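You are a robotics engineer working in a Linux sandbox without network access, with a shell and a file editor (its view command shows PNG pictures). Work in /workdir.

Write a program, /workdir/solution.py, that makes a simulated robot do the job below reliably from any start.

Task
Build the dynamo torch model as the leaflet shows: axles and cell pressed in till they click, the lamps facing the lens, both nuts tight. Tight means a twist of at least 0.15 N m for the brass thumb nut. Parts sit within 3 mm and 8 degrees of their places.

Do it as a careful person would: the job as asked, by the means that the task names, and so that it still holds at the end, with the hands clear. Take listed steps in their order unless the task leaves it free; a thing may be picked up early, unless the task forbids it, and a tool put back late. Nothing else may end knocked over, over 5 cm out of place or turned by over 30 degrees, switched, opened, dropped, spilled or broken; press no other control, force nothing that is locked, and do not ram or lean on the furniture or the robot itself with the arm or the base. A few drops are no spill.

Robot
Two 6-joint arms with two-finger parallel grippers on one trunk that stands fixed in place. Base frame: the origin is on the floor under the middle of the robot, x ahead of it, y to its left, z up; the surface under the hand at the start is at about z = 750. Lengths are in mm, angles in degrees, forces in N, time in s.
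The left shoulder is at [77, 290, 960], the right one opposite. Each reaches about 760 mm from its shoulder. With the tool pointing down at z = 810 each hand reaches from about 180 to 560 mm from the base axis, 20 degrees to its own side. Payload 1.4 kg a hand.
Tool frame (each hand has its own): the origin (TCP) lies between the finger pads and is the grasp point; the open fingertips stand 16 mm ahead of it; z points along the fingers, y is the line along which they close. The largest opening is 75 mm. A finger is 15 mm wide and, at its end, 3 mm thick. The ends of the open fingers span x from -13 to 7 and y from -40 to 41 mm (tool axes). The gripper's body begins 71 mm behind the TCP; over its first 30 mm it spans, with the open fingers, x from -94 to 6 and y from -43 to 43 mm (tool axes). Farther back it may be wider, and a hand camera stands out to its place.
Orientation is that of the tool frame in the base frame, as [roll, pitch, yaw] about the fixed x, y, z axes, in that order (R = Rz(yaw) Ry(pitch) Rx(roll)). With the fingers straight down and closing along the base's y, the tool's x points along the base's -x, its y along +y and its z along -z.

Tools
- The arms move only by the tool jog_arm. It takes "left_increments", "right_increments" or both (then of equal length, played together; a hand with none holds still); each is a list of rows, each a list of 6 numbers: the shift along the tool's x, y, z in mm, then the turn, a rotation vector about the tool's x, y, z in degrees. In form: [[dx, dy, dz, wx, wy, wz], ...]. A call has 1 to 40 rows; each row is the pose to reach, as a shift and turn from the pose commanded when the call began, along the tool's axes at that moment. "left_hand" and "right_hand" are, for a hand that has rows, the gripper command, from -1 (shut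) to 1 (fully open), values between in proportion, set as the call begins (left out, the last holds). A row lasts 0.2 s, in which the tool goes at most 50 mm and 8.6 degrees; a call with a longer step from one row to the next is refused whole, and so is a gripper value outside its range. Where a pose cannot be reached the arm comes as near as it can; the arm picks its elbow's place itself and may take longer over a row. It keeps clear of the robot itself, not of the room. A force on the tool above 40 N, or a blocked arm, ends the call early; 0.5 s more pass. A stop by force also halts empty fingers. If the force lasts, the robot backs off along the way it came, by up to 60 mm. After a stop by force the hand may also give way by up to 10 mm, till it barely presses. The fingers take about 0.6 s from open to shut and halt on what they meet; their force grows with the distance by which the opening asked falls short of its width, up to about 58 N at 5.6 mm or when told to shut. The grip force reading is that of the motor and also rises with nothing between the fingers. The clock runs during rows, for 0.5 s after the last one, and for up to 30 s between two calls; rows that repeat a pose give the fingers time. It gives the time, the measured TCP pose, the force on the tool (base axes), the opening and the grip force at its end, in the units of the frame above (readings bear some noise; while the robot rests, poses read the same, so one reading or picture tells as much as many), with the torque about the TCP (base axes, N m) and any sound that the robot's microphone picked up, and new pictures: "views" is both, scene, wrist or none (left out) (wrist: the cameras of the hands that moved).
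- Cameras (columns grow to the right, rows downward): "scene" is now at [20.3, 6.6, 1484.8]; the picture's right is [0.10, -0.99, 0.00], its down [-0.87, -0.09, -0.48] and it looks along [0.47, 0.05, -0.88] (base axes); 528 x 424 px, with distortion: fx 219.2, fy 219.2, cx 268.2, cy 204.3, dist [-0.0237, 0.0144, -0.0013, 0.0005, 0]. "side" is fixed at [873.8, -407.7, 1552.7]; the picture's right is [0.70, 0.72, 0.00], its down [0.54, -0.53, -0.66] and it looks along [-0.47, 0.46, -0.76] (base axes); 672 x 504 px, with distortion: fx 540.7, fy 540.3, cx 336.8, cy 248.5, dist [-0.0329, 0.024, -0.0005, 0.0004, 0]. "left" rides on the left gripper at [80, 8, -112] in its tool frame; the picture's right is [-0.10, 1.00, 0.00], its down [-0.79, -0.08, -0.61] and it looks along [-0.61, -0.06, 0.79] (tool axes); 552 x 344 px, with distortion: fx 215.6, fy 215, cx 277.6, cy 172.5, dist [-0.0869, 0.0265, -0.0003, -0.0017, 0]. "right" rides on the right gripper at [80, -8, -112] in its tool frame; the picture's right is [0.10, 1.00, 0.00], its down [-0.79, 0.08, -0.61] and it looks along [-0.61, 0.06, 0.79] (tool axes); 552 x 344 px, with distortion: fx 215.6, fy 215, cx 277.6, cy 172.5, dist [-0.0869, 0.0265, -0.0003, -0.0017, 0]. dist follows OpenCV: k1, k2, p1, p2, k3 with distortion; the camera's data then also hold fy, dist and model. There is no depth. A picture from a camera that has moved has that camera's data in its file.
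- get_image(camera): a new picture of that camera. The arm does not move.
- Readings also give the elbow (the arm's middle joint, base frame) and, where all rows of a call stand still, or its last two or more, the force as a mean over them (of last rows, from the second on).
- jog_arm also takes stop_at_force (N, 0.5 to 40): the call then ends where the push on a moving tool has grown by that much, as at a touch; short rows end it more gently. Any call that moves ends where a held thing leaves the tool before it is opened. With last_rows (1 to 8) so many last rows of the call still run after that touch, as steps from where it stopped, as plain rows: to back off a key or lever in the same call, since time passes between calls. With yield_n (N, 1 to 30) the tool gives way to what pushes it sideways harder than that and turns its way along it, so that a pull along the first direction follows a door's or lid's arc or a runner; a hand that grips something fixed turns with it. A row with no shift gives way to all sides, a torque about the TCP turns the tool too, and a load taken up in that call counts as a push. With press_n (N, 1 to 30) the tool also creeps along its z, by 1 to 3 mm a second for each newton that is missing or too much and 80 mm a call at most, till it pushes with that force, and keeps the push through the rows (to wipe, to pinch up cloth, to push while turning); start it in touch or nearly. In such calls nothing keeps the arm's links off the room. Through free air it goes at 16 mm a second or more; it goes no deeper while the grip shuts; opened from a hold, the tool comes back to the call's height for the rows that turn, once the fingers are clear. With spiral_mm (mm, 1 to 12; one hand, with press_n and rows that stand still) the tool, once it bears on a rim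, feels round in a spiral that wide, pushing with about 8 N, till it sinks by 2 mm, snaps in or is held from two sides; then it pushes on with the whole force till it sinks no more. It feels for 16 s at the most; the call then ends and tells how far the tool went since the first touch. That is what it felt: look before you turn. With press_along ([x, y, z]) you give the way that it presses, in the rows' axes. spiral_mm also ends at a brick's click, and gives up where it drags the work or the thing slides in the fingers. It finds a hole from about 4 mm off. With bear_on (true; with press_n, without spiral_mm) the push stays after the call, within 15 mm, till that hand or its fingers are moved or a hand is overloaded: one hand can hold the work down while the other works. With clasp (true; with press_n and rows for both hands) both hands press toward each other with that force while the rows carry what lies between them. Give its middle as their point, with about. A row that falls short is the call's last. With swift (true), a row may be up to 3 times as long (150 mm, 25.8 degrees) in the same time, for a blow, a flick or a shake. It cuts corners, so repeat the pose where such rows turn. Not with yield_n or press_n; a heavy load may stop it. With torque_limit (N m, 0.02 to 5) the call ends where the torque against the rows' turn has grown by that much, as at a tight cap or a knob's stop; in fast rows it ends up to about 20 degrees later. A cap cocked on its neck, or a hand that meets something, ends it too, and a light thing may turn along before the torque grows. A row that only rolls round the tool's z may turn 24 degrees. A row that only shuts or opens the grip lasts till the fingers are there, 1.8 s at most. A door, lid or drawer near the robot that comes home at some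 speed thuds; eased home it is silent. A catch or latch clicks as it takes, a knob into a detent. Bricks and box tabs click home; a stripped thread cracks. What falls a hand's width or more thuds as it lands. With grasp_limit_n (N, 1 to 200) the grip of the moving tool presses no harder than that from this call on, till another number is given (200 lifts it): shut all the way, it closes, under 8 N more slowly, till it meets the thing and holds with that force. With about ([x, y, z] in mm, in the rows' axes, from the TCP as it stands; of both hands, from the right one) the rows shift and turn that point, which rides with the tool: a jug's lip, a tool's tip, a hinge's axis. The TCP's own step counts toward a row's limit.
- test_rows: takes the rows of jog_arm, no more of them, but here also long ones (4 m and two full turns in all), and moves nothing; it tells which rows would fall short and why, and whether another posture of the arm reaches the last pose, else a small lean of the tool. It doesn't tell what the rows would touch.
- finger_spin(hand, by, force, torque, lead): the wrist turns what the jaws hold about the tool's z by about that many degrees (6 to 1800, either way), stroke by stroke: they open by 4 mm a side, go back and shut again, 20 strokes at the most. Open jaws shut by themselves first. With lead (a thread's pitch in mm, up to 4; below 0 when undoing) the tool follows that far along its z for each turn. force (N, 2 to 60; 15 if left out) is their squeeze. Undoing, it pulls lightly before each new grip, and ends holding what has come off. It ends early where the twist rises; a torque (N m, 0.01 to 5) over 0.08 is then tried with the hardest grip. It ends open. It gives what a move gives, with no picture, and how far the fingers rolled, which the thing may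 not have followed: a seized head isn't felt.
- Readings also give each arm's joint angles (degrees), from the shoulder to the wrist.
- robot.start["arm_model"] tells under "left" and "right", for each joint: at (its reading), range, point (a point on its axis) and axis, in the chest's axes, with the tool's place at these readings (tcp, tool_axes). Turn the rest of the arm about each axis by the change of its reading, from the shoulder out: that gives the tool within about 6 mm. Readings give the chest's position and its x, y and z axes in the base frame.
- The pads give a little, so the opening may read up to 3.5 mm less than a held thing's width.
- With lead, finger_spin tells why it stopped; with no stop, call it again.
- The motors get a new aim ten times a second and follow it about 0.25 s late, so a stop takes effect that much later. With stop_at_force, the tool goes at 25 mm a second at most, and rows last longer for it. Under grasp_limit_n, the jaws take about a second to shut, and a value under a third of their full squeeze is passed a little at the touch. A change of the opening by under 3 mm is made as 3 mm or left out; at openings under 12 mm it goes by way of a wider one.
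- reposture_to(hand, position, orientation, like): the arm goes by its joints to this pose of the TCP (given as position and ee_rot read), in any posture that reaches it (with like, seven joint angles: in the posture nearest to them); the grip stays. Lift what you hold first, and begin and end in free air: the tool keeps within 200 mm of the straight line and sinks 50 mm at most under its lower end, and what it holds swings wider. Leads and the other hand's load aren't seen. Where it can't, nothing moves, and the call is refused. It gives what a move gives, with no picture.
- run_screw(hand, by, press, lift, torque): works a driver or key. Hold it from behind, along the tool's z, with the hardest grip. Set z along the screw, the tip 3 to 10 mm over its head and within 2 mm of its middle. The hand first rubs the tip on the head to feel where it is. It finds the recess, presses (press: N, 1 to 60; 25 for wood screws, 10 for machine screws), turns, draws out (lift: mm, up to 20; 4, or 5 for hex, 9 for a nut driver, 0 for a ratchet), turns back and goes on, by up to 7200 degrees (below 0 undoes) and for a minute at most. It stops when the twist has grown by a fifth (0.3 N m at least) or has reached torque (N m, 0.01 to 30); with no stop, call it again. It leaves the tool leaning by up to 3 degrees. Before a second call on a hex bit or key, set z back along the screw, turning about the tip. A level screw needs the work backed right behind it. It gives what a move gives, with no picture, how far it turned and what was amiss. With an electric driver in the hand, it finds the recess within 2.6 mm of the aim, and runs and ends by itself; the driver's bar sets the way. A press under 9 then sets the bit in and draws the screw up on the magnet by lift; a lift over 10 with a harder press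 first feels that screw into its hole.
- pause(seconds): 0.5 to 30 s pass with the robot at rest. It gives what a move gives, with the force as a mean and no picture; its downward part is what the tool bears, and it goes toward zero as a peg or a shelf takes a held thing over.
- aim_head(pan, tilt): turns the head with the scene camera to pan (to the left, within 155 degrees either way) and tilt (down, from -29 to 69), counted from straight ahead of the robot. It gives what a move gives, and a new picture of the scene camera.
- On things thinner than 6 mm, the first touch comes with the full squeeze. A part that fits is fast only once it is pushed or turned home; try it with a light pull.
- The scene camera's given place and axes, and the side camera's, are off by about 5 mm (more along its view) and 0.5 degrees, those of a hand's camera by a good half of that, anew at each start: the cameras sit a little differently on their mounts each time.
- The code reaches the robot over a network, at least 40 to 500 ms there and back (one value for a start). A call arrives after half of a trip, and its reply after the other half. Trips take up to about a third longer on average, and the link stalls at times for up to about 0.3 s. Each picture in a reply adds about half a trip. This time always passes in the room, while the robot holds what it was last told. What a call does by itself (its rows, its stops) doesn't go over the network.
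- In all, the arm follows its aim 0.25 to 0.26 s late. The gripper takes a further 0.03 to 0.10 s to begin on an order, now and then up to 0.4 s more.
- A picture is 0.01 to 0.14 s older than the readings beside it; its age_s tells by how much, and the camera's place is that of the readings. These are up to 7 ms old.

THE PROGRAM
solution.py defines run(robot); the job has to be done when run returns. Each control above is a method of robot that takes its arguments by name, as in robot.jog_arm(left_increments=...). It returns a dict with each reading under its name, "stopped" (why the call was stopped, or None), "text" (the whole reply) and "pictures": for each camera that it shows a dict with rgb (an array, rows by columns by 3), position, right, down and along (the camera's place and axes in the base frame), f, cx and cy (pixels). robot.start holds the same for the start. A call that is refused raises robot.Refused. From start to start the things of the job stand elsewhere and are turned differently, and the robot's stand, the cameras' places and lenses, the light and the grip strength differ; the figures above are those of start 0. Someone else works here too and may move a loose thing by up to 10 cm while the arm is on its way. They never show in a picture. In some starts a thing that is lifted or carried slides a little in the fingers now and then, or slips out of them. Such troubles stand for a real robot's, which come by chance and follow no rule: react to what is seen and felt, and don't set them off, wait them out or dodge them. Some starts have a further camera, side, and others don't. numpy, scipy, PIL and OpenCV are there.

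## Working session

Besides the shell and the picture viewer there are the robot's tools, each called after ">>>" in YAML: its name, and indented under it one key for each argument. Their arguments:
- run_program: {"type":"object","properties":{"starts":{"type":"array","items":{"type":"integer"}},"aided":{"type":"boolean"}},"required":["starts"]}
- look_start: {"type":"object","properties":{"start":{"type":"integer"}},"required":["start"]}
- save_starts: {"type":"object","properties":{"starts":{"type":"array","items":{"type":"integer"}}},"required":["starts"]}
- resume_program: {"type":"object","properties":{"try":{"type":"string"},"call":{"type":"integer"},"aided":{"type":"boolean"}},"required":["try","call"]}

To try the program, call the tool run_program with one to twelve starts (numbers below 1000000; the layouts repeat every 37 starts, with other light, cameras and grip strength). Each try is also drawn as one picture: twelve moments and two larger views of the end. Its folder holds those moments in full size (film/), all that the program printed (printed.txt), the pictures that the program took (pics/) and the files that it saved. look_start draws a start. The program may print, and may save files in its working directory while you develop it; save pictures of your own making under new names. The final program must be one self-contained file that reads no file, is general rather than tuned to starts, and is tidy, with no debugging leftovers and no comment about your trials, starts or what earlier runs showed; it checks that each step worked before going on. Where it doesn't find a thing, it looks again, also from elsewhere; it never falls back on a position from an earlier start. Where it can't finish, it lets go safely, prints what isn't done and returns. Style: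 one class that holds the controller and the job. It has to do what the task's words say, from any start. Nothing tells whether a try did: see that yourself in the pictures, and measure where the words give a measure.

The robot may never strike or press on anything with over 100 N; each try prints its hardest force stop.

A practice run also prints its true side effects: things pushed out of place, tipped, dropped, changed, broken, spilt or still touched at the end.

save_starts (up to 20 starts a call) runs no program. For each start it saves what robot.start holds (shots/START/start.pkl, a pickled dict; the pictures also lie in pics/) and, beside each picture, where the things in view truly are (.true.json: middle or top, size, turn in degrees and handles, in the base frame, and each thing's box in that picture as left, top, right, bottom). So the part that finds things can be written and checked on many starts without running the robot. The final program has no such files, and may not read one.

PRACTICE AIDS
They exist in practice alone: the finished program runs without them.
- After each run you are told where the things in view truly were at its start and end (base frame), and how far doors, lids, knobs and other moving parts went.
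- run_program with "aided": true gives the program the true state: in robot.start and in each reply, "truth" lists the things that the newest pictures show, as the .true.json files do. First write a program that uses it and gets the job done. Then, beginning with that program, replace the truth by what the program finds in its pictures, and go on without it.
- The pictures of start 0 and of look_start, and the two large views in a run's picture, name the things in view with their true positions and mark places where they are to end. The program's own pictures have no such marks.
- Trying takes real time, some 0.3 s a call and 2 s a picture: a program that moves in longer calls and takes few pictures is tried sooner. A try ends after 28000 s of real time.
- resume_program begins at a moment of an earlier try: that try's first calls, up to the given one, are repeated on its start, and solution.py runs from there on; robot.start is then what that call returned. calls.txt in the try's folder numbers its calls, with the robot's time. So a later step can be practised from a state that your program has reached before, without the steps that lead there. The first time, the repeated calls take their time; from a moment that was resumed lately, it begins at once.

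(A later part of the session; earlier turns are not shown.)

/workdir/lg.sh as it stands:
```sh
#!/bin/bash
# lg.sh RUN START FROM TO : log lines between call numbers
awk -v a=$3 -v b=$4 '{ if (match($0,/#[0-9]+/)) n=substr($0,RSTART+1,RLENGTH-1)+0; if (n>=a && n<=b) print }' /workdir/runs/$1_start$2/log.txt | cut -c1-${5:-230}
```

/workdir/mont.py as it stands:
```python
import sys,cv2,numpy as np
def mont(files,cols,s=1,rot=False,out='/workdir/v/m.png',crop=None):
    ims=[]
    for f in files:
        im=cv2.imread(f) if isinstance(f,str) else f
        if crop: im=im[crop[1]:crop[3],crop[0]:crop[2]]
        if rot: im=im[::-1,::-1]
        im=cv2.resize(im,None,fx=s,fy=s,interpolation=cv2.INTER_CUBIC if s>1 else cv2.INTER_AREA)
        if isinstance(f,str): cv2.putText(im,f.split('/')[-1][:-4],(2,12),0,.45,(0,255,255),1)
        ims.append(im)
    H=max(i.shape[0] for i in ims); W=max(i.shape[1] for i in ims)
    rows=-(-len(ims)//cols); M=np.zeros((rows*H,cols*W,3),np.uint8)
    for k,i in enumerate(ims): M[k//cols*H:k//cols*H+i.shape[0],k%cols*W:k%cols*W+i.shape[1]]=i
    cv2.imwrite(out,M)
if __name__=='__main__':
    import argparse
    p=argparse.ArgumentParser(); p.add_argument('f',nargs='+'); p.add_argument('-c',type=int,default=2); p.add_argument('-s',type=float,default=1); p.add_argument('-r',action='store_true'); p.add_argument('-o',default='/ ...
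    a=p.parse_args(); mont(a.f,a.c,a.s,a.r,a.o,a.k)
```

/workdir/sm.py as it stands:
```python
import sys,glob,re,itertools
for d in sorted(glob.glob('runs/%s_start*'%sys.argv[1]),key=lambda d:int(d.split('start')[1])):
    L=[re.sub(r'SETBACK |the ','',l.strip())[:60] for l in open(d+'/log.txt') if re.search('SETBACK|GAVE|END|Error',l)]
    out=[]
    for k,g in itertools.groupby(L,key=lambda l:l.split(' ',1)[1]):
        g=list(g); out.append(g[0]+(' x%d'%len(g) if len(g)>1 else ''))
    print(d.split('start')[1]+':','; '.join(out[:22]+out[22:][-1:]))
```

>>> run_program:
  starts: [38,40,43,46,48,49,51,53,56,61,68,69]
  aided: true

```text
start 38: the program ran to its end; ended at 2727 s after 1781 calls; force stops 0; side effects: none; picture: runs/047_start38/film.png
truly, at the start (base frame, mm): torch model case middle [355.0, 145.0, 805.0], turned -90.0 degrees; toothed lever middle [275.0, 398.0, 765.0], turned -69.0 degrees; black pinion middle [162.0, 489.0, 761.0], turned -84.0 degrees; copper coil middle [392.0, 360.0, 766.0], turned -90.0 degrees; model flywheel middle [497.0, 295.0, 766.0], turned 89.0 degrees; short white pinion middle [380.0, 432.0, 767.0], turned -63.0 degrees; yellow gear middle [504.0, 418.0, 769.0], turned 55.0 degrees; red switch block middle [216.0, -1.0, 770.0], turned -126.0 degrees; lamp board middle [357.0, -46.0, 780.0], turned -99.0 degrees; model reflector middle [513.0, -260.0, 760.0], turned -79.0 degrees; model lens middle [337.0, -195.0, 780.0], turned -90.0 degrees; spacer sleeve middle [285.0, -103.0, 784.0], turned 24.0 degrees; spacer sleeve middle [278.0, -197.0, 784.0], turned 131.0 degrees; clear cover middle [492.0, 145.0, 776.0], turned -90.0 degrees; steel axle middle [487.0, -70.0, 787.0],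 turned -90.0 degrees; steel axle middle [487.0, -125.0, 787.0], turned -90.0 degrees
truly, at the end (base frame, mm): torch model case middle [355.0, 145.0, 805.0], turned -90.0 degrees; toothed lever middle [331.0, 183.0, 791.0], turned -91.0 degrees; black pinion middle [371.0, 215.0, 798.0], turned -25.0 degrees; copper coil middle [386.0, 163.0, 792.0], turned -135.0 degrees; model flywheel middle [386.0, 163.0, 803.0], turned -17.0 degrees; short white pinion middle [386.0, 163.0, 816.0], turned -85.0 degrees; yellow gear middle [371.0, 215.0, 819.0], turned -141.0 degrees; red switch block middle [331.0, 87.0, 796.0], turned -90.0 degrees; lamp board middle [366.0, 56.0, 806.0], turned -90.0 degrees; model reflector middle [366.0, 33.0, 804.0], turned -90.0 degrees; model lens middle [366.0, 12.0, 806.0], turned -90.0 degrees; spacer sleeve middle [368.0, 273.0, 810.0], turned 82.0 degrees; spacer sleeve middle [366.0, 83.0, 810.0], turned -68.0 degrees; clear cover middle [367.0, 179.0, 836.0], turned -90.0 degrees; steel axle middle [372.0, 215.0, 805.0], turned 60.0 degrees; steel axle middle [386.0, 163.0, 805.0], turned 90.0 degrees
undone []

start 40: the program ran to its end; ended at 2072 s after 1237 calls; force stops 0; side effects: none; picture: runs/047_start40/film.png
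truly, at the start (base frame, mm): torch model case middle [355.0, 95.0, 805.0], turned -90.0 degrees; toothed lever middle [313.0, 398.0, 765.0], turned -16.0 degrees; black pinion middle [560.0, 482.0, 761.0], turned -80.0 degrees; copper coil middle [217.0, 70.0, 766.0], turned -143.0 degrees; model flywheel middle [493.0, 320.0, 766.0], turned -5.0 degrees; short white pinion middle [207.0, 235.0, 767.0], turned -113.0 degrees; yellow gear middle [467.0, 415.0, 769.0], turned -90.0 degrees; red switch block middle [236.0, -9.0, 770.0], turned -142.0 degrees; lamp board middle [273.0, -111.0, 780.0], turned 175.0 degrees; model reflector middle [386.0, -321.0, 760.0], turned -154.0 degrees; model lens middle [337.0, -245.0, 780.0], turned -90.0 degrees; spacer sleeve middle [375.0, -117.0, 784.0], turned -55.0 degrees; spacer sleeve middle [332.0, -217.0, 784.0], turned 142.0 degrees; clear cover middle [492.0, 95.0, 776.0], turned -90.0 degrees; steel axle middle [487.0, -120.0, 787.0], turned -90.0 degrees; steel axle middle [487.0, -175.0, 787.0], turned -90.0 degrees
truly, at the end (base frame, mm): torch model case middle [355.0, 95.0, 805.0], turned -90.0 degrees; toothed lever middle [330.0, 133.0, 791.0], turned -90.0 degrees; black pinion middle [371.0, 165.0, 798.0], turned 67.0 degrees; copper coil middle [386.0, 113.0, 792.0], turned -99.0 degrees; model flywheel middle [386.0, 114.0, 803.0], turned 162.0 degrees; short white pinion middle [387.0, 113.0, 816.0], turned 149.0 degrees; yellow gear middle [371.0, 165.0, 819.0], turned -90.0 degrees; red switch block middle [331.0, 38.0, 796.0], turned -91.0 degrees; lamp board middle [366.0, 7.0, 806.0], turned -91.0 degrees; model reflector middle [366.0, -17.0, 804.0], turned -90.0 degrees; model lens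 middle [366.0, -38.0, 806.0], turned -90.0 degrees; spacer sleeve middle [367.0, 224.0, 810.0], turned -174.0 degrees; spacer sleeve middle [366.0, 33.0, 810.0], turned -85.0 degrees; clear cover middle [367.0, 127.0, 836.0], turned -90.0 degrees; steel axle middle [386.0, 113.0, 805.0], turned -75.0 degrees; steel axle middle [330.0, 80.0, 805.0], turned -135.0 degrees
undone []

start 43: the program ran to its end; ended at 2601 s after 1701 calls; force stops 0; side effects: model nut0 is still touched; picture: runs/047_start43/film.png
truly, at the start (base frame, mm): torch model case middle [311.0, 51.0, 805.0], turned 90.0 degrees; toothed lever middle [257.0, 284.0, 765.0], turned 89.0 degrees; black pinion middle [277.0, 417.0, 772.0], turned 109.0 degrees; copper coil middle [360.0, 255.0, 766.0], turned 72.0 degrees; model flywheel middle [517.0, 231.0, 766.0], turned -105.0 degrees; short white pinion middle [181.0, 249.0, 762.0], turned -168.0 degrees; yellow gear middle [467.0, 365.0, 769.0], turned -90.0 degrees; red switch block middle [201.0, -186.0, 770.0], turned 85.0 degrees; lamp board middle [339.0, -150.0, 780.0], turned -93.0 degrees; model reflector middle [337.0, -230.0, 778.0], turned -90.0 degrees; model lens middle [337.0, -295.0, 780.0], turned -90.0 degrees; spacer sleeve middle [274.0, -178.0, 784.0], turned 157.0 degrees; spacer sleeve middle [245.0, -237.0, 784.0], turned -34.0 degrees; clear cover middle [492.0, 45.0, 776.0], turned -90.0 degrees; steel axle middle [487.0, -170.0, 787.0], turned -90.0 degrees; steel axle middle [487.0, -225.0, 787.0], turned -90.0 degrees
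truly, at the end (base frame, mm): torch model case middle [311.0, 51.0, 805.0], turned 90.0 degrees; toothed lever middle [334.0, 13.0, 791.0], turned 89.0 degrees; black pinion middle [293.0, -19.0, 798.0], turned -24.0 degrees; copper coil middle [279.0, 33.0, 792.0], turned -161.0 degrees; model flywheel middle [279.0, 33.0, 803.0], turned 164.0 degrees; short white pinion middle [279.0, 33.0, 816.0], turned -23.0 degrees; yellow gear middle [293.0, -19.0, 819.0], turned 104.0 degrees; red switch block middle [335.0, 109.0, 796.0], turned 90.0 degrees; lamp board middle [300.0, 140.0, 806.0], turned 90.0 degrees; model reflector middle [300.0, 163.0, 804.0], turned 90.0 degrees; model lens middle [300.0, 185.0, 806.0], turned 90.0 degrees; spacer sleeve middle [300.0, 113.0, 810.0], turned 81.0 degrees; spacer sleeve middle [298.0, -77.0, 810.0], turned -82.0 degrees; clear cover middle [299.0, 18.0, 837.0], turned -91.0 degrees; steel axle middle [293.0, -19.0, 805.0], turned -135.0 degrees; steel axle middle [279.0, 33.0, 805.0], turned -75.0 degrees
": rows.round(3).tolist()}, **options)
                 ~~~~~~~~~~~~~~~~~~^^^^^^^^^^^^^^^^^^^^^^^^^^^^^^^^^^^^^^^^^^^^^^^^^^^^^^^^^^^^^
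  File "<string>", line 13, in call
KeyboardInterrupt: wall cap

undone [18]

start 46: the program ran to its end; ended at 2513 s after 1397 calls; force stops 0; side effects: none; picture: runs/047_start46/film.png
truly, at the start (base frame, mm): torch model case middle [355.0, 45.0, 805.0], turned -90.0 degrees; toothed lever middle [246.0, 330.0, 765.0], turned 100.0 degrees; black pinion middle [440.0, 460.0, 761.0], turned 7.0 degrees; copper coil middle [213.0, 26.0, 766.0], turned 101.0 degrees; model flywheel middle [508.0, 347.0, 766.0], turned 52.0 degrees; short white pinion middle [181.0, 211.0, 762.0], turned -167.0 degrees; yellow gear middle [385.0, 280.0, 769.0], turned -13.0 degrees; red switch block middle [206.0, -133.0, 770.0], turned -56.0 degrees; lamp board middle [337.0, -169.0, 780.0], turned -90.0 degrees; model reflector middle [337.0, -350.0, 775.0], turned -17.0 degrees; model lens middle [337.0, -295.0, 780.0], turned -90.0 degrees; spacer sleeve middle [444.0, -161.0, 784.0], turned 98.0 degrees; spacer sleeve middle [408.0, -330.0, 784.0], turned -151.0 degrees; clear cover middle [492.0, 45.0, 776.0], turned -90.0 degrees; steel axle middle [487.0, -170.0, 787.0], turned -90.0 degrees; steel axle middle [487.0, -225.0, 787.0], turned -90.0 degrees
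truly, at the end (base frame, mm): torch model case middle [355.0, 45.0, 805.0], turned -90.0 degrees; toothed lever middle [331.0, 83.0, 791.0], turned -91.0 degrees; black pinion middle [372.0, 115.0, 798.0], turned -53.0 degrees; copper coil middle [386.0, 63.0, 792.0], turned 101.0 degrees; model flywheel middle [387.0, 63.0, 803.0], turned -95.0 degrees; short white pinion middle [387.0, 63.0, 816.0], turned -52.0 degrees; yellow gear middle [372.0, 115.0, 819.0], turned -115.0 degrees; red switch block middle [331.0, -12.0, 796.0], turned -90.0 degrees; lamp board middle [366.0, -43.0, 806.0], turned -90.0 degrees; model reflector middle [366.0, -66.0, 804.0], turned -90.0 degrees; model lens middle [366.0, -88.0, 806.0], turned -90.0 degrees; spacer sleeve middle [367.0, -17.0, 810.0], turned 143.0 degrees; spacer sleeve middle [368.0, 174.0, 810.0], turned -17.0 degrees; clear cover middle [368.0, 78.0, 836.0], turned -90.0 degrees; steel axle middle [387.0, 63.0, 805.0], turned 1.0 degrees; steel axle middle [331.0, 30.0, 805.0], turned 75.0 degrees
undone []

start 48: the program ran to its end; ended at 1788 s after 1180 calls; force stops 0; side effects: none; picture: runs/047_start48/film.png
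truly, at the start (base frame, mm): torch model case middle [410.0, 136.0, 805.0], turned -108.0 degrees; toothed lever middle [366.0, 413.0, 765.0], turned -90.0 degrees; black pinion middle [355.0, 514.0, 772.0], turned 28.0 degrees; copper coil middle [492.0, 360.0, 766.0], turned -90.0 degrees; model flywheel middle [585.0, 307.0, 766.0], turned 71.0 degrees; short white pinion middle [485.0, 430.0, 767.0], turned 129.0 degrees; yellow gear middle [612.0, 412.0, 769.0], turned 126.0 degrees; red switch block middle [295.0, -86.0, 770.0], turned -7.0 degrees; lamp board middle [437.0, -69.0, 780.0], turned -90.0 degrees; model reflector middle [437.0, -130.0, 778.0], turned -90.0 degrees; model lens middle [437.0, -195.0, 780.0], turned -90.0 degrees; spacer sleeve middle [540.0, -88.0, 784.0], turned 5.0 degrees; spacer sleeve middle [413.0, -244.0, 774.0], turned -179.0 degrees; clear cover middle [592.0, 145.0, 776.0], turned -90.0 degrees; steel axle middle [587.0, -70.0, 787.0], turned -90.0 degrees; steel axle middle [587.0, -125.0, 787.0], turned -90.0 degrees
truly, at the end (base frame, mm): torch model case middle [409.0, 136.0, 805.0], turned -108.0 degrees; toothed lever middle [398.0, 180.0, 791.0], turned -109.0 degrees; black pinion middle [448.0, 197.0, 798.0], turned -36.0 degrees; model flywheel middle [445.0, 143.0, 803.0], turned -97.0 degrees; yellow gear middle [447.0, 198.0, 819.0], turned 123.0 degrees; red switch block middle [368.0, 88.0, 796.0], turned 72.0 degrees; lamp board middle [392.0, 48.0, 806.0], turned -108.0 degrees; model reflector middle [385.0, 26.0, 804.0], turned -109.0 degrees; model lens middle [378.0, 6.0, 806.0], turned -110.0 degrees; spacer sleeve middle [461.0, 254.0, 810.0], turned 76.0 degrees; spacer sleeve middle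 [401.0, 74.0, 810.0], turned -31.0 degrees; clear cover middle [432.0, 163.0, 836.0], turned -108.0 degrees; steel axle middle [445.0, 143.0, 805.0], turned -63.0 degrees; steel axle middle [382.0, 129.0, 805.0], turned -64.0 degrees; steel axle middle [447.0, 197.0, 805.0], turned -119.0 degrees; storage cell middle [438.0, 95.0, 799.0], turned 38.0 degrees
undone []

start 49: the program ran to its end; ended at 1898 s after 1142 calls; force stops 0; side effects: none; picture: runs/047_start49/film.png
truly, at the start (base frame, mm): torch model case middle [401.0, 149.0, 805.0], turned -78.0 degrees; toothed lever middle [341.0, 416.0, 765.0], turned 63.0 degrees; black pinion middle [448.0, 469.0, 772.0], turned -54.0 degrees; copper coil middle [492.0, 360.0, 766.0], turned -90.0 degrees; model flywheel middle [618.0, 363.0, 766.0], turned -144.0 degrees; short white pinion middle [482.0, 408.0, 767.0], turned -87.0 degrees; yellow gear middle [567.0, 465.0, 769.0], turned -90.0 degrees; red switch block middle [302.0, -53.0, 770.0], turned 179.0 degrees; lamp board middle [470.0, -85.0, 780.0], turned 81.0 degrees; model reflector middle [437.0, -130.0, 778.0], turned -90.0 degrees; model lens middle [437.0, -195.0, 780.0], turned -90.0 degrees; spacer sleeve middle [376.0, -68.0, 784.0], turned -25.0 degrees; spacer sleeve middle [404.0, -230.0, 784.0], turned 107.0 degrees; clear cover middle [592.0, 145.0, 776.0], turned -90.0 degrees; steel axle middle [587.0, -70.0, 787.0], turned -90.0 degrees; steel axle middle [587.0, -125.0, 787.0], turned -90.0 degrees
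truly, at the end (base frame, mm): torch model case middle [400.0, 148.0, 805.0], turned -79.0 degrees; toothed lever middle [369.0, 181.0, 791.0], turned -79.0 degrees; black pinion middle [403.0, 220.0, 798.0], turned -78.0 degrees; copper coil middle [428.0, 172.0, 792.0], turned -67.0 degrees; model flywheel middle [428.0, 172.0, 803.0], turned -32.0 degrees; short white pinion middle [428.0, 172.0, 816.0], turned -136.0 degrees; yellow gear middle [403.0, 220.0, 819.0], turned 56.0 degrees; red switch block middle [388.0, 86.0, 796.0], turned -79.0 degrees; lamp board middle [429.0, 64.0, 806.0], turned -80.0 degrees; model reflector middle [434.0, 41.0, 804.0], turned -79.0 degrees; model lens middle [438.0, 20.0, 806.0], turned -79.0 degrees; spacer sleeve middle [387.0, 276.0, 810.0], turned 58.0 degrees; spacer sleeve middle [424.0, 90.0, 810.0], turned 139.0 degrees; clear cover middle [404.0, 183.0, 836.0], turned 101.0 degrees; steel axle middle [403.0, 220.0, 805.0], turned -92.0 degrees; steel axle middle [428.0, 172.0, 805.0], turned -3.0 degrees
undone []

start 51: the program ran to its end; ended at 2132 s after 1210 calls; force stops 0; side effects: none; picture: runs/047_start51/film.png
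truly, at the start (base frame, mm): torch model case middle [405.0, 95.0, 805.0], turned -90.0 degrees; toothed lever middle [316.0, 363.0, 765.0], turned -90.0 degrees; black pinion middle [417.0, 472.0, 772.0], turned -27.0 degrees; copper coil middle [429.0, 302.0, 766.0], turned -40.0 degrees; model flywheel middle [509.0, 317.0, 766.0], turned -180.0 degrees; short white pinion middle [531.0, 254.0, 767.0], turned 84.0 degrees; yellow gear middle [517.0, 415.0, 769.0], turned -90.0 degrees; red switch block middle [271.0, -26.0, 770.0], turned 58.0 degrees; lamp board middle [431.0, -142.0, 780.0], turned 158.0 degrees; model reflector middle [286.0, -172.0, 778.0], turned 40.0 degrees; model lens middle [387.0, -245.0, 780.0], turned -90.0 degrees; spacer sleeve middle [337.0, -120.0, 784.0], turned -20.0 degrees; spacer sleeve middle [532.0, -293.0, 774.0], turned 126.0 degrees; clear cover middle [542.0, 95.0, 776.0], turned -90.0 degrees; steel axle middle [537.0, -120.0, 787.0], turned -90.0 degrees; steel axle middle [537.0, -175.0, 787.0], turned -90.0 degrees
truly, at the end (base frame, mm): torch model case middle [405.0, 95.0, 805.0], turned -90.0 degrees; toothed lever middle [381.0, 133.0, 791.0], turned -91.0 degrees; black pinion middle [422.0, 165.0, 798.0], turned -76.0 degrees; copper coil middle [436.0, 113.0, 792.0], turned -115.0 degrees; model flywheel middle [436.0, 114.0, 803.0], turned 165.0 degrees; short white pinion middle [436.0, 113.0, 816.0], turned -110.0 degrees; yellow gear middle [423.0, 165.0, 819.0], turned 175.0 degrees; red switch block middle [380.0, 37.0, 796.0], turned 89.0 degrees; lamp board middle [416.0, 6.0, 806.0], turned -90.0 degrees; model reflector middle [416.0, -17.0, 804.0], turned -90.0 degrees; model lens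 middle [416.0, -38.0, 806.0], turned -90.0 degrees; spacer sleeve middle [418.0, 223.0, 810.0], turned -154.0 degrees; spacer sleeve middle [416.0, 33.0, 810.0], turned 171.0 degrees; clear cover middle [417.0, 127.0, 836.0], turned 90.0 degrees; steel axle middle [422.0, 165.0, 805.0], turned -61.0 degrees; steel axle middle [381.0, 80.0, 805.0], turned 150.0 degrees
undone []

start 53: the program ran to its end; ended at 2601 s after 1416 calls; force stops 0; side effects: none; picture: runs/047_start53/film.png
truly, at the start (base frame, mm): torch model case middle [405.0, 195.0, 805.0], turned -90.0 degrees; toothed lever middle [316.0, 463.0, 765.0], turned -90.0 degrees; black pinion middle [213.0, 521.0, 761.0], turned 101.0 degrees; copper coil middle [423.0, 428.0, 766.0], turned -138.0 degrees; model flywheel middle [272.0, 253.0, 766.0], turned -42.0 degrees; short white pinion middle [581.0, 349.0, 767.0], turned -75.0 degrees; yellow gear middle [580.0, 497.0, 769.0], turned -149.0 degrees; red switch block middle [217.0, 80.0, 757.0], turned -93.0 degrees; lamp board middle [412.0, -38.0, 780.0], turned 107.0 degrees; model reflector middle [456.0, -167.0, 778.0], turned 139.0 degrees; model lens middle [387.0, -145.0, 780.0], turned -90.0 degrees; spacer sleeve middle [316.0, -18.0, 784.0], turned -81.0 degrees; spacer sleeve middle [309.0, -148.0, 784.0], turned 105.0 degrees; clear cover middle [542.0, 195.0, 776.0], turned -90.0 degrees; steel axle middle [537.0, -20.0, 787.0], turned -90.0 degrees; steel axle middle [537.0, -75.0, 787.0], turned -90.0 degrees
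truly, at the end (base frame, mm): torch model case middle [405.0, 195.0, 805.0], turned -90.0 degrees; toothed lever middle [382.0, 233.0, 791.0], turned -91.0 degrees; black pinion middle [423.0, 266.0, 798.0], turned 97.0 degrees; copper coil middle [437.0, 214.0, 792.0], turned 162.0 degrees; model flywheel middle [437.0, 214.0, 803.0], turned -58.0 degrees; short white pinion middle [436.0, 214.0, 816.0], turned -33.0 degrees; yellow gear middle [422.0, 266.0, 819.0], turned -30.0 degrees; red switch block middle [381.0, 137.0, 796.0], turned 90.0 degrees; lamp board middle [417.0, 106.0, 806.0], turned -91.0 degrees; model reflector middle [417.0, 84.0, 804.0], turned -90.0 degrees; model lens middle [417.0, 62.0, 806.0], turned -89.0 degrees; spacer sleeve middle [418.0, 323.0, 810.0], turned 174.0 degrees; spacer sleeve middle [417.0, 133.0, 810.0], turned -17.0 degrees; clear cover middle [417.0, 228.0, 836.0], turned 90.0 degrees; steel axle middle [422.0, 265.0, 805.0], turned -60.0 degrees; steel axle middle [437.0, 213.0, 805.0], turned -1.0 degrees
undone []

start 56: the program ran to its end; ended at 3439 s after 1860 calls; force stops 0; side effects: none; picture: runs/047_start56/film.png
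truly, at the start (base frame, mm): torch model case middle [405.0, 45.0, 805.0], turned -90.0 degrees; toothed lever middle [295.0, 290.0, 765.0], turned 40.0 degrees; black pinion middle [413.0, 422.0, 772.0], turned 95.0 degrees; copper coil middle [450.0, 244.0, 766.0], turned -91.0 degrees; model flywheel middle [544.0, 212.0, 766.0], turned -59.0 degrees; short white pinion middle [417.0, 325.0, 767.0], turned -90.0 degrees; yellow gear middle [517.0, 365.0, 769.0], turned -90.0 degrees; red switch block middle [305.0, -139.0, 770.0], turned -113.0 degrees; lamp board middle [387.0, -169.0, 780.0], turned -90.0 degrees; model reflector middle [251.0, -367.0, 760.0], turned -109.0 degrees; model lens middle [387.0, -295.0, 780.0], turned -90.0 degrees; spacer sleeve middle [501.0, -165.0, 784.0], turned 109.0 degrees; spacer sleeve middle [456.0, -348.0, 774.0], turned 59.0 degrees; clear cover middle [542.0, 45.0, 776.0], turned -90.0 degrees; steel axle middle [537.0, -170.0, 787.0], turned -90.0 degrees; steel axle middle [537.0, -225.0, 787.0], turned -90.0 degrees
truly, at the end (base frame, mm): torch model case middle [405.0, 45.0, 805.0], turned -90.0 degrees; toothed lever middle [380.0, 82.0, 791.0], turned -90.0 degrees; black pinion middle [422.0, 115.0, 798.0], turned 110.0 degrees; copper coil middle [436.0, 63.0, 792.0], turned 75.0 degrees; model flywheel middle [436.0, 63.0, 803.0], turned 121.0 degrees; yellow gear middle [422.0, 115.0, 819.0], turned -135.0 degrees; red switch block middle [381.0, -13.0, 796.0], turned 91.0 degrees; lamp board middle [417.0, -43.0, 806.0], turned -90.0 degrees; model reflector middle [416.0, -68.0, 804.0], turned -90.0 degrees; model lens middle [417.0, -88.0, 806.0], turned -91.0 degrees; spacer sleeve middle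 [417.0, 173.0, 810.0], turned -163.0 degrees; spacer sleeve middle [417.0, -17.0, 810.0], turned 179.0 degrees; clear cover middle [416.0, 77.0, 836.0], turned 90.0 degrees; steel axle middle [381.0, 28.0, 805.0], turned -1.0 degrees; steel axle middle [436.0, 63.0, 805.0], turned 147.0 degrees; steel axle middle [422.0, 115.0, 805.0], turned 164.0 degrees
undone [18]

start 61: the program ran to its end; ended at 1961 s after 1257 calls; force stops 0; side effects: none; picture: runs/047_start61/film.png
truly, at the start (base frame, mm): torch model case middle [405.0, 95.0, 805.0], turned -90.0 degrees; toothed lever middle [316.0, 363.0, 765.0], turned -90.0 degrees; black pinion middle [347.0, 469.0, 772.0], turned 21.0 degrees; copper coil middle [245.0, 188.0, 766.0], turned -21.0 degrees; model flywheel middle [560.0, 245.0, 766.0], turned 154.0 degrees; short white pinion middle [469.0, 336.0, 767.0], turned 165.0 degrees; yellow gear middle [517.0, 415.0, 769.0], turned -90.0 degrees; red switch block middle [217.0, -36.0, 757.0], turned -89.0 degrees; lamp board middle [387.0, -119.0, 780.0], turned -90.0 degrees; model reflector middle [448.0, -273.0, 778.0], turned 169.0 degrees; model lens middle [387.0, -245.0, 780.0], turned -90.0 degrees; spacer sleeve middle [444.0, -111.0, 784.0], turned 159.0 degrees; spacer sleeve middle [536.0, -295.0, 774.0], turned -53.0 degrees; clear cover middle [542.0, 95.0, 776.0], turned -90.0 degrees; steel axle middle [537.0, -120.0, 787.0], turned -90.0 degrees; steel axle middle [537.0, -175.0, 787.0], turned -90.0 degrees
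truly, at the end (base frame, mm): torch model case middle [405.0, 95.0, 805.0], turned -90.0 degrees; toothed lever middle [381.0, 133.0, 791.0], turned -90.0 degrees; black pinion middle [422.0, 166.0, 798.0], turned -20.0 degrees; copper coil middle [436.0, 113.0, 792.0], turned -37.0 degrees; model flywheel middle [437.0, 113.0, 803.0], turned -105.0 degrees; short white pinion middle [436.0, 113.0, 816.0], turned 121.0 degrees; yellow gear middle [422.0, 165.0, 819.0], turned -150.0 degrees; red switch block middle [380.0, 37.0, 796.0], turned 90.0 degrees; lamp board middle [416.0, 6.0, 806.0], turned -90.0 degrees; model reflector middle [416.0, -16.0, 804.0], turned -90.0 degrees; model lens middle [417.0, -38.0, 806.0], turned -90.0 degrees; spacer sleeve middle [418.0, 223.0, 810.0], turned 71.0 degrees; spacer sleeve middle [417.0, 34.0, 810.0], turned -8.0 degrees; clear cover middle [417.0, 127.0, 836.0], turned 90.0 degrees; steel axle middle [423.0, 165.0, 805.0], turned -90.0 degrees; steel axle middle [437.0, 113.0, 805.0], turned -39.0 degrees
undone [10, 18]

start 68: the program ran to its end; ended at 2274 s after 1347 calls; force stops 0; side effects: none; picture: runs/047_start68/film.png
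truly, at the start (base frame, mm): torch model case middle [386.0, 45.0, 805.0], turned 83.0 degrees; toothed lever middle [335.0, 295.0, 765.0], turned -103.0 degrees; black pinion middle [409.0, 416.0, 772.0], turned 80.0 degrees; copper coil middle [462.0, 255.0, 766.0], turned -125.0 degrees; model flywheel middle [577.0, 260.0, 766.0], turned -90.0 degrees; short white pinion middle [654.0, 346.0, 761.0], turned 92.0 degrees; yellow gear middle [567.0, 365.0, 769.0], turned -90.0 degrees; red switch block middle [310.0, -188.0, 770.0], turned 112.0 degrees; lamp board middle [437.0, -169.0, 780.0], turned -90.0 degrees; model reflector middle [475.0, -352.0, 774.0], turned -143.0 degrees; model lens middle [437.0, -295.0, 780.0], turned -90.0 degrees; spacer sleeve middle [546.0, -146.0, 784.0], turned 123.0 degrees; spacer sleeve middle [475.0, -262.0, 784.0], turned -144.0 degrees; clear cover middle [592.0, 45.0, 776.0], turned -90.0 degrees; steel axle middle [587.0, -170.0, 787.0], turned -90.0 degrees; steel axle middle [587.0, -225.0, 787.0], turned -90.0 degrees
truly, at the end (base frame, mm): torch model case middle [386.0, 45.0, 805.0], turned 83.0 degrees; toothed lever middle [406.0, 3.0, 791.0], turned 82.0 degrees; black pinion middle [361.0, -23.0, 798.0], turned 89.0 degrees; copper coil middle [353.0, 31.0, 792.0], turned -176.0 degrees; model flywheel middle [352.0, 30.0, 803.0], turned -158.0 degrees; short white pinion middle [352.0, 31.0, 816.0], turned -1.0 degrees; yellow gear middle [360.0, -23.0, 819.0], turned 49.0 degrees; red switch block middle [417.0, 99.0, 796.0], turned 83.0 degrees; lamp board middle [385.0, 134.0, 806.0], turned 83.0 degrees; model reflector middle [388.0, 157.0, 804.0], turned 83.0 degrees; model lens middle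 [392.0, 178.0, 806.0], turned -97.0 degrees; spacer sleeve middle [382.0, 108.0, 810.0], turned 140.0 degrees; spacer sleeve middle [357.0, -81.0, 810.0], turned 179.0 degrees; clear cover middle [371.0, 13.0, 836.0], turned -97.0 degrees; steel axle middle [412.0, 55.0, 805.0], turned 159.0 degrees; steel axle middle [360.0, -23.0, 805.0], turned 158.0 degrees
undone []

start 69: the program ran to its end; ended at 3269 s after 1914 calls; force stops 0; side effects: none; picture: runs/047_start69/film.png
truly, at the start (base frame, mm): torch model case middle [405.0, 45.0, 805.0], turned -90.0 degrees; toothed lever middle [309.0, 302.0, 765.0], turned -5.0 degrees; black pinion middle [459.0, 454.0, 761.0], turned -3.0 degrees; copper coil middle [431.0, 236.0, 766.0], turned -86.0 degrees; model flywheel middle [588.0, 270.0, 764.0], turned 167.0 degrees; short white pinion middle [222.0, 56.0, 761.0], turned -80.0 degrees; yellow gear middle [517.0, 365.0, 769.0], turned -90.0 degrees; red switch block middle [292.0, -72.0, 770.0], turned 126.0 degrees; lamp board middle [439.0, -168.0, 780.0], turned -179.0 degrees; model reflector middle [553.0, -332.0, 778.0], turned 108.0 degrees; model lens middle [387.0, -295.0, 780.0], turned -90.0 degrees; spacer sleeve middle [333.0, -195.0, 784.0], turned 111.0 degrees; spacer sleeve middle [334.0, -370.0, 757.0], turned 179.0 degrees; clear cover middle [542.0, 45.0, 776.0], turned -90.0 degrees; steel axle middle [537.0, -170.0, 787.0], turned -90.0 degrees; steel axle middle [537.0, -225.0, 787.0], turned -90.0 degrees
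truly, at the end (base frame, mm): torch model case middle [405.0, 45.0, 805.0], turned -90.0 degrees; toothed lever middle [381.0, 82.0, 791.0], turned -91.0 degrees; black pinion middle [422.0, 115.0, 798.0], turned 112.0 degrees; copper coil middle [436.0, 63.0, 792.0], turned 93.0 degrees; model flywheel middle [436.0, 63.0, 803.0], turned -103.0 degrees; short white pinion middle [436.0, 62.0, 816.0], turned 120.0 degrees; yellow gear middle [423.0, 115.0, 819.0], turned -45.0 degrees; red switch block middle [380.0, -13.0, 796.0], turned -90.0 degrees; lamp board middle [416.0, -44.0, 806.0], turned -91.0 degrees; model reflector middle [416.0, -67.0, 804.0], turned -90.0 degrees; model lens middle [416.0, -89.0, 806.0], turned -91.0 degrees; spacer sleeve middle [417.0, 173.0, 810.0], turned 142.0 degrees; spacer sleeve middle [417.0, -17.0, 810.0], turned 126.0 degrees; clear cover middle [416.0, 79.0, 836.0], turned 90.0 degrees; steel axle middle [422.0, 115.0, 805.0], turned 167.0 degrees; steel axle middle [436.0, 63.0, 805.0], turned -62.0 degrees
undone []
```

```bash
cd /workdir && python sm.py 047 | cut -c1-1100
```

```text
38: #319 black pinion could not be set down; #409 lever is no longer where it was; #440 lever was not caught; #960 lens did not go in x2; #1125 lens has left its seat; #1159 lens is no longer where it was x2; #1372 lens did not go in; END #1781 t2727 cpu196 rss309
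40: #431 flywheel slipped out of fingers; #1135 nut is no longer where it was; END #1237 t2072 cpu123 rss289
43: #251 coil is no longer where it was; #573 no way to move white pinion x2; #657 switch is no longer where it was x2; #747 cell slipped out of fingers; #999 cell did not go in; #1222 right arm fell short; #1318 cover is no longer where it was; #1337 cover slipped out of fingers; #1354 cover is no longer where it was; END #1701 t2601 cpu161 rss286
46: #449 yellow gear slipped out of fingers; #849 lens is no longer where it was; #965 cover is no longer where it was; #1011 nut is no longer where it was x2; #1157 nut slipped out of fingers; #1179 no way to move nut x2; END #1397 t2513 cpu168 rss310
48: #279 coil is no longer where it was; #894 nut is no longer where it was; END #1180 t1788 cpu112 rss302
49: #692 lens is no longer where it was; END #1142 t1898 cpu117 rss316
51: #325 lever slipped out of fingers; #352 lever was not caught; #749 lens is no longer where it was; END #1210 t2132 cpu108 rss298
53: #252 axle is no longer where it was; #481 yellow gear is no longer where it was; #762 lens is no longer where it was; #1006 nut is no longer where it was; #1031 nut slipped out of fingers; #1173 nut did not go in; END #1416 t2601 cpu145 rss295
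56: #1175 nut has left its seat; #1261 nut was not found x7; #1853 GAVE UP 18 nut; END #1860 t3439 cpu332 rss313
61: #677 switch did not get to its seat; #723 no free way for right arm x8; #731 GAVE UP 10 cell; #1093 nut slipped out of fingers; #1117 nut was not caught x4; #1238 case is no longer where it was x3; #1253 GAVE UP 18 nut; END #1257 t1961 cpu134 rss307
68: #272 coil slipped out of fingers; #516 white pinion is no longer where it was; #820 reflector slipped out of fingers; #855 right hand has landed on something; #1201 nut is no longer where it was; END #1347 t2274 cpu169 rss307
69: #201 axle is no longer where it was; #343 black pinion slipped out of fingers; #837 white pinion was not found x2; #1061 white pinion is no longer where it was; #1080 white pinion slipped out of fingers; #1179 cell slipped out of fingers; #1494 cover slipped out of fingers; #1495 left arm was stopped: stopped in row 1 (left hand): he; #1760 nut did not go in; END #1914 t3269 cpu257 rss317
```

```bash
cd /workdir
for s in 38 40 43 46 48 49 51 53 56 61 68 69; do echo -n "$s: "; grep -E "STEP 0 axle try 0|STEP 18" runs/047_start$s/log.txt | awk '{printf "%s %s | ", $1,$2}' | cut -c1-60; done
```

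```text
38: 03:34 #138 | 05:02 #1659 | 
40: 03:35 #157 | 04:41 #1131 | 04:41 #1138 | 
43: 03:35 #161 | 05:36 #1615 | 
46: 03:35 #161 | 04:38 #1147 | 04:38 #1160 | 04:39 #1182 | 04:40
48: 03:33 #142 | 04:22 #1038 | 
49: 03:36 #167 | 04:35 #1012 | 
51: 03:34 #143 | 04:42 #1072 | 
53: 03:35 #157 | 05:01 #1289 | 
56: 03:35 #169 | 04:41 #1093 | 04:45 #1178 | 04:49 #1264 | 04:53
61: 03:33 #146 | 04:31 #1081 | 04:31 #1096 | 04:32 #1120 | 04:32
68: 03:35 #156 | 04:39 #1198 | 04:40 #1204 | 
69: 03:36 #164 | 04:58 #1690 | 05:08 #1762 | 
```

```bash
cd /workdir && bash lg.sh 047 56 1085 1300 200 | head -70; ls runs/047_start56/dbg | awk -F_ '$1>=1090 && $1<1270' | tr '\n' ' '
```

```text
   #1089 twists [0.27 0.2  0.24 0.32 0.25 0.33 0.5 ]
   #1093 verify m1.36 [ 0.1 -0.   0.1  0.   0.   0. ] []
04:41 #1093 t1842 cpu120 STEP 18 nut try 0
#1093 PLAN nut right RELAY1 (direct -1.3) merit 5.2 w24 pitch 23 -> 15 tcp [13.  0. 16.] from [ 233. -218.  759.] to [282. 138. 772.] cpu 2.0
   #1097 sight m1.01 [-0.3  0.9 -0.   0.  -0.   0. ] []
   #1102 closed 23.2 59.5
   #1105 grip 0.55 n45 [-0.4  0.1  0.  -0.   5.5  0. ] slid 0.59 
   #1124 inspected nut m0.71 [279. 131. 773.] t90 flat
#1124 PLAN nut right SEAT merit 2.0 w24 pitch 52 -> 37 tcp [ 8.  0. 19.] from [283. 137. 773.] to [413. -12. 845.] cpu 0.7
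   #1128 sight m0.50 [ 0.   2.6  0.  -0.   0.  -0. ] []
   #1133 closed 23.2 58.6
   #1136 grip 0.32 n32 [-1.7  0.1 -0.1  0.  -0.   0. ] slid 0.35 
   #1136 case 0.76 [-1.8  0.8 -1.1 -0.1  0.3  0.3]
    peck aim [-0.1 -0.1  0. ] at [-0.6 -0.6 -3.2 -0.2] (-1.0, -0.3, 1142)
    ENGAGED 0
    slid [-0.7  0.1  0.8  0.2  0.   0.1] [-1.0, -1.6, 5.2] load 4.8
   #1147 pressed [-0.7  0.1  0.8  0.2  0.   0.1] (-1.0, -0.3, 1142)
   #1151 verify m0.16 [-0.  -0.2  0.4  0.  -0.1  0. ] []
   #1157 case 0.63 [ 1.3  1.7  0.4 -0.  -0.1  0. ]
   #1157 case 0.59 [-0.4 -0.3 -0.4  0.1 -0.  -0. ]
   #1157 case 0.59 [0.1 0.9 0.2 0.  0.  0. ]
   #1157 verify m0.09 [ 0.  -0.   1.  -0.1  0.1 -0. ] []
found nut [0.24, 0.21, 0.21, 0.1, 0.09, 0.07] m0.24 [ 396. -152.  769.] t42 flat
   #1163 inspected nut m0.12 [ 395. -152.  772.] t90 flat
   #1169 inspected nut m0.14 [ 403. -225.  769.] t42 flat
   #1175 inspected nut m0.13 [ 401. -155.  772.] t90 flat
#1175 SETBACK the nut has left its seat
04:45 #1178 t2004 cpu133 STEP 18 nut try 1
found nut [0.23, 0.19, 0.17, 0.16, 0.13, 0.06] m0.23 [ 368. -153.  769.] t42 flat
   #1199 inspected nut m0.19 [ 369. -164.  769.] t42 flat
#1199 STOCK missing ['nut']
found nut [0.17, 0.15, 0.11, 0.11, 0.09, 0.04] m0.17 [ 368. -224.  769.] t42 flat
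#1261 STOCK missing ['nut']
#1261 SETBACK the nut was not found
04:49 #1264 t2177 cpu159 STEP 18 nut try 2
found nut [0.25, 0.24, 0.12, 0.12, 0.11, 0.05] m0.25 [338. 193. 789.] t59 
   #1284 inspected nut m0.07 [341. 192. 790.] t67 
   #1291 inspected nut m0.09 [ 540. -215.  772.] t84 
#1291 STOCK missing ['nut']
found nut [0.25, 0.22, 0.15, 0.15, 0.11, 0.04] m0.25 [ 529. -163.  769.] t33 
1093_verify_nut.jpg 1097_sight_nut.jpg 1105_grip.jpg 1124_insp0_nut.jpg 1124_insp1_nut.jpg 1124_insp2_nut.jpg 1128_sight_nut.jpg 1136_case.jpg 1136_grip.jpg 1151_verify_nut.jpg 1157_case.jpg 1157_verify_nut.jpg 1163_insp0_nut.jpg 1163_insp1_nut.jpg 1163_insp2_nut.jpg 1169_insp0_nut.jpg 1169_insp1_nut.jpg 1169_insp2_nut.jpg 1175_insp0_nut.jpg 1175_insp1_nut.jpg 1175_insp2_nut.jpg 1199_insp0_nut.jpg 1199_insp1_nut.jpg 1199_insp2_nut.jpg 
```

```bash
cd /workdir && D=runs/047_start56/dbg && python mont.py $D/1097_sight_nut.jpg $D/1105_grip.jpg $D/1124_insp0_nut.jpg $D/1124_insp1_nut.jpg $D/1124_insp2_nut.jpg $D/1128_sight_nut.jpg $D/1136_grip.jpg $D/1151_verify_nut.jpg $D/1157_verify_nut.jpg $D/1157_case.jpg -c 5 -s 1 && grep -i "nut" runs/047_start56/log.txt | head -12 | cut -c1-170; ls runs/047_start56 runs/047_start56/film
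```

```text
04:21 #951 t1528 cpu113 STEP 17 nut try 0
   #958 inspected nut m0.96 [ 345. -335.  763.] t55 
   #964 inspected nut m0.81 [ 228. -218.  763.] t52 
#964 PLAN nut right RELAY1 (direct -1.5) merit 3.3 w24 pitch 27 -> 30 tcp [ 6.  0. 24.] from [ 344. -329.  759.] to [ 298. -158.  760.] cpu 1.1
   #993 inspected nut m0.66 [ 298. -158.  769.] t0 flat
#993 PLAN nut left SEAT merit 5.6 w24 pitch 7 -> 7 tcp [ 1.  0. 23.] from [ 298. -158.  762.] to [413. 180. 845.] cpu 0.2
04:41 #1093 t1842 cpu120 STEP 18 nut try 0
#1093 PLAN nut right RELAY1 (direct -1.3) merit 5.2 w24 pitch 23 -> 15 tcp [13.  0. 16.] from [ 233. -218.  759.] to [282. 138. 772.] cpu 2.0
   #1124 inspected nut m0.71 [279. 131. 773.] t90 flat
#1124 PLAN nut right SEAT merit 2.0 w24 pitch 52 -> 37 tcp [ 8.  0. 19.] from [283. 137. 773.] to [413. -12. 845.] cpu 0.7
found nut [0.24, 0.21, 0.21, 0.1, 0.09, 0.07] m0.24 [ 396. -152.  769.] t42 flat
   #1163 inspected nut m0.12 [ 395. -152.  772.] t90 flat
runs/047_start56:
calls.pkl
calls.txt
dbg
film
film.png
log.txt
pics
printed.txt
solution.py
st

runs/047_start56/film:
00_0s.png
01_69s.png
02_170s.png
03_344s.png
04_662s.png
05_908s.png
06_1117s.png
07_1529s.png
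08_2098s.png
09_2583s.png
10_3016s.png
11_3439s.png
```

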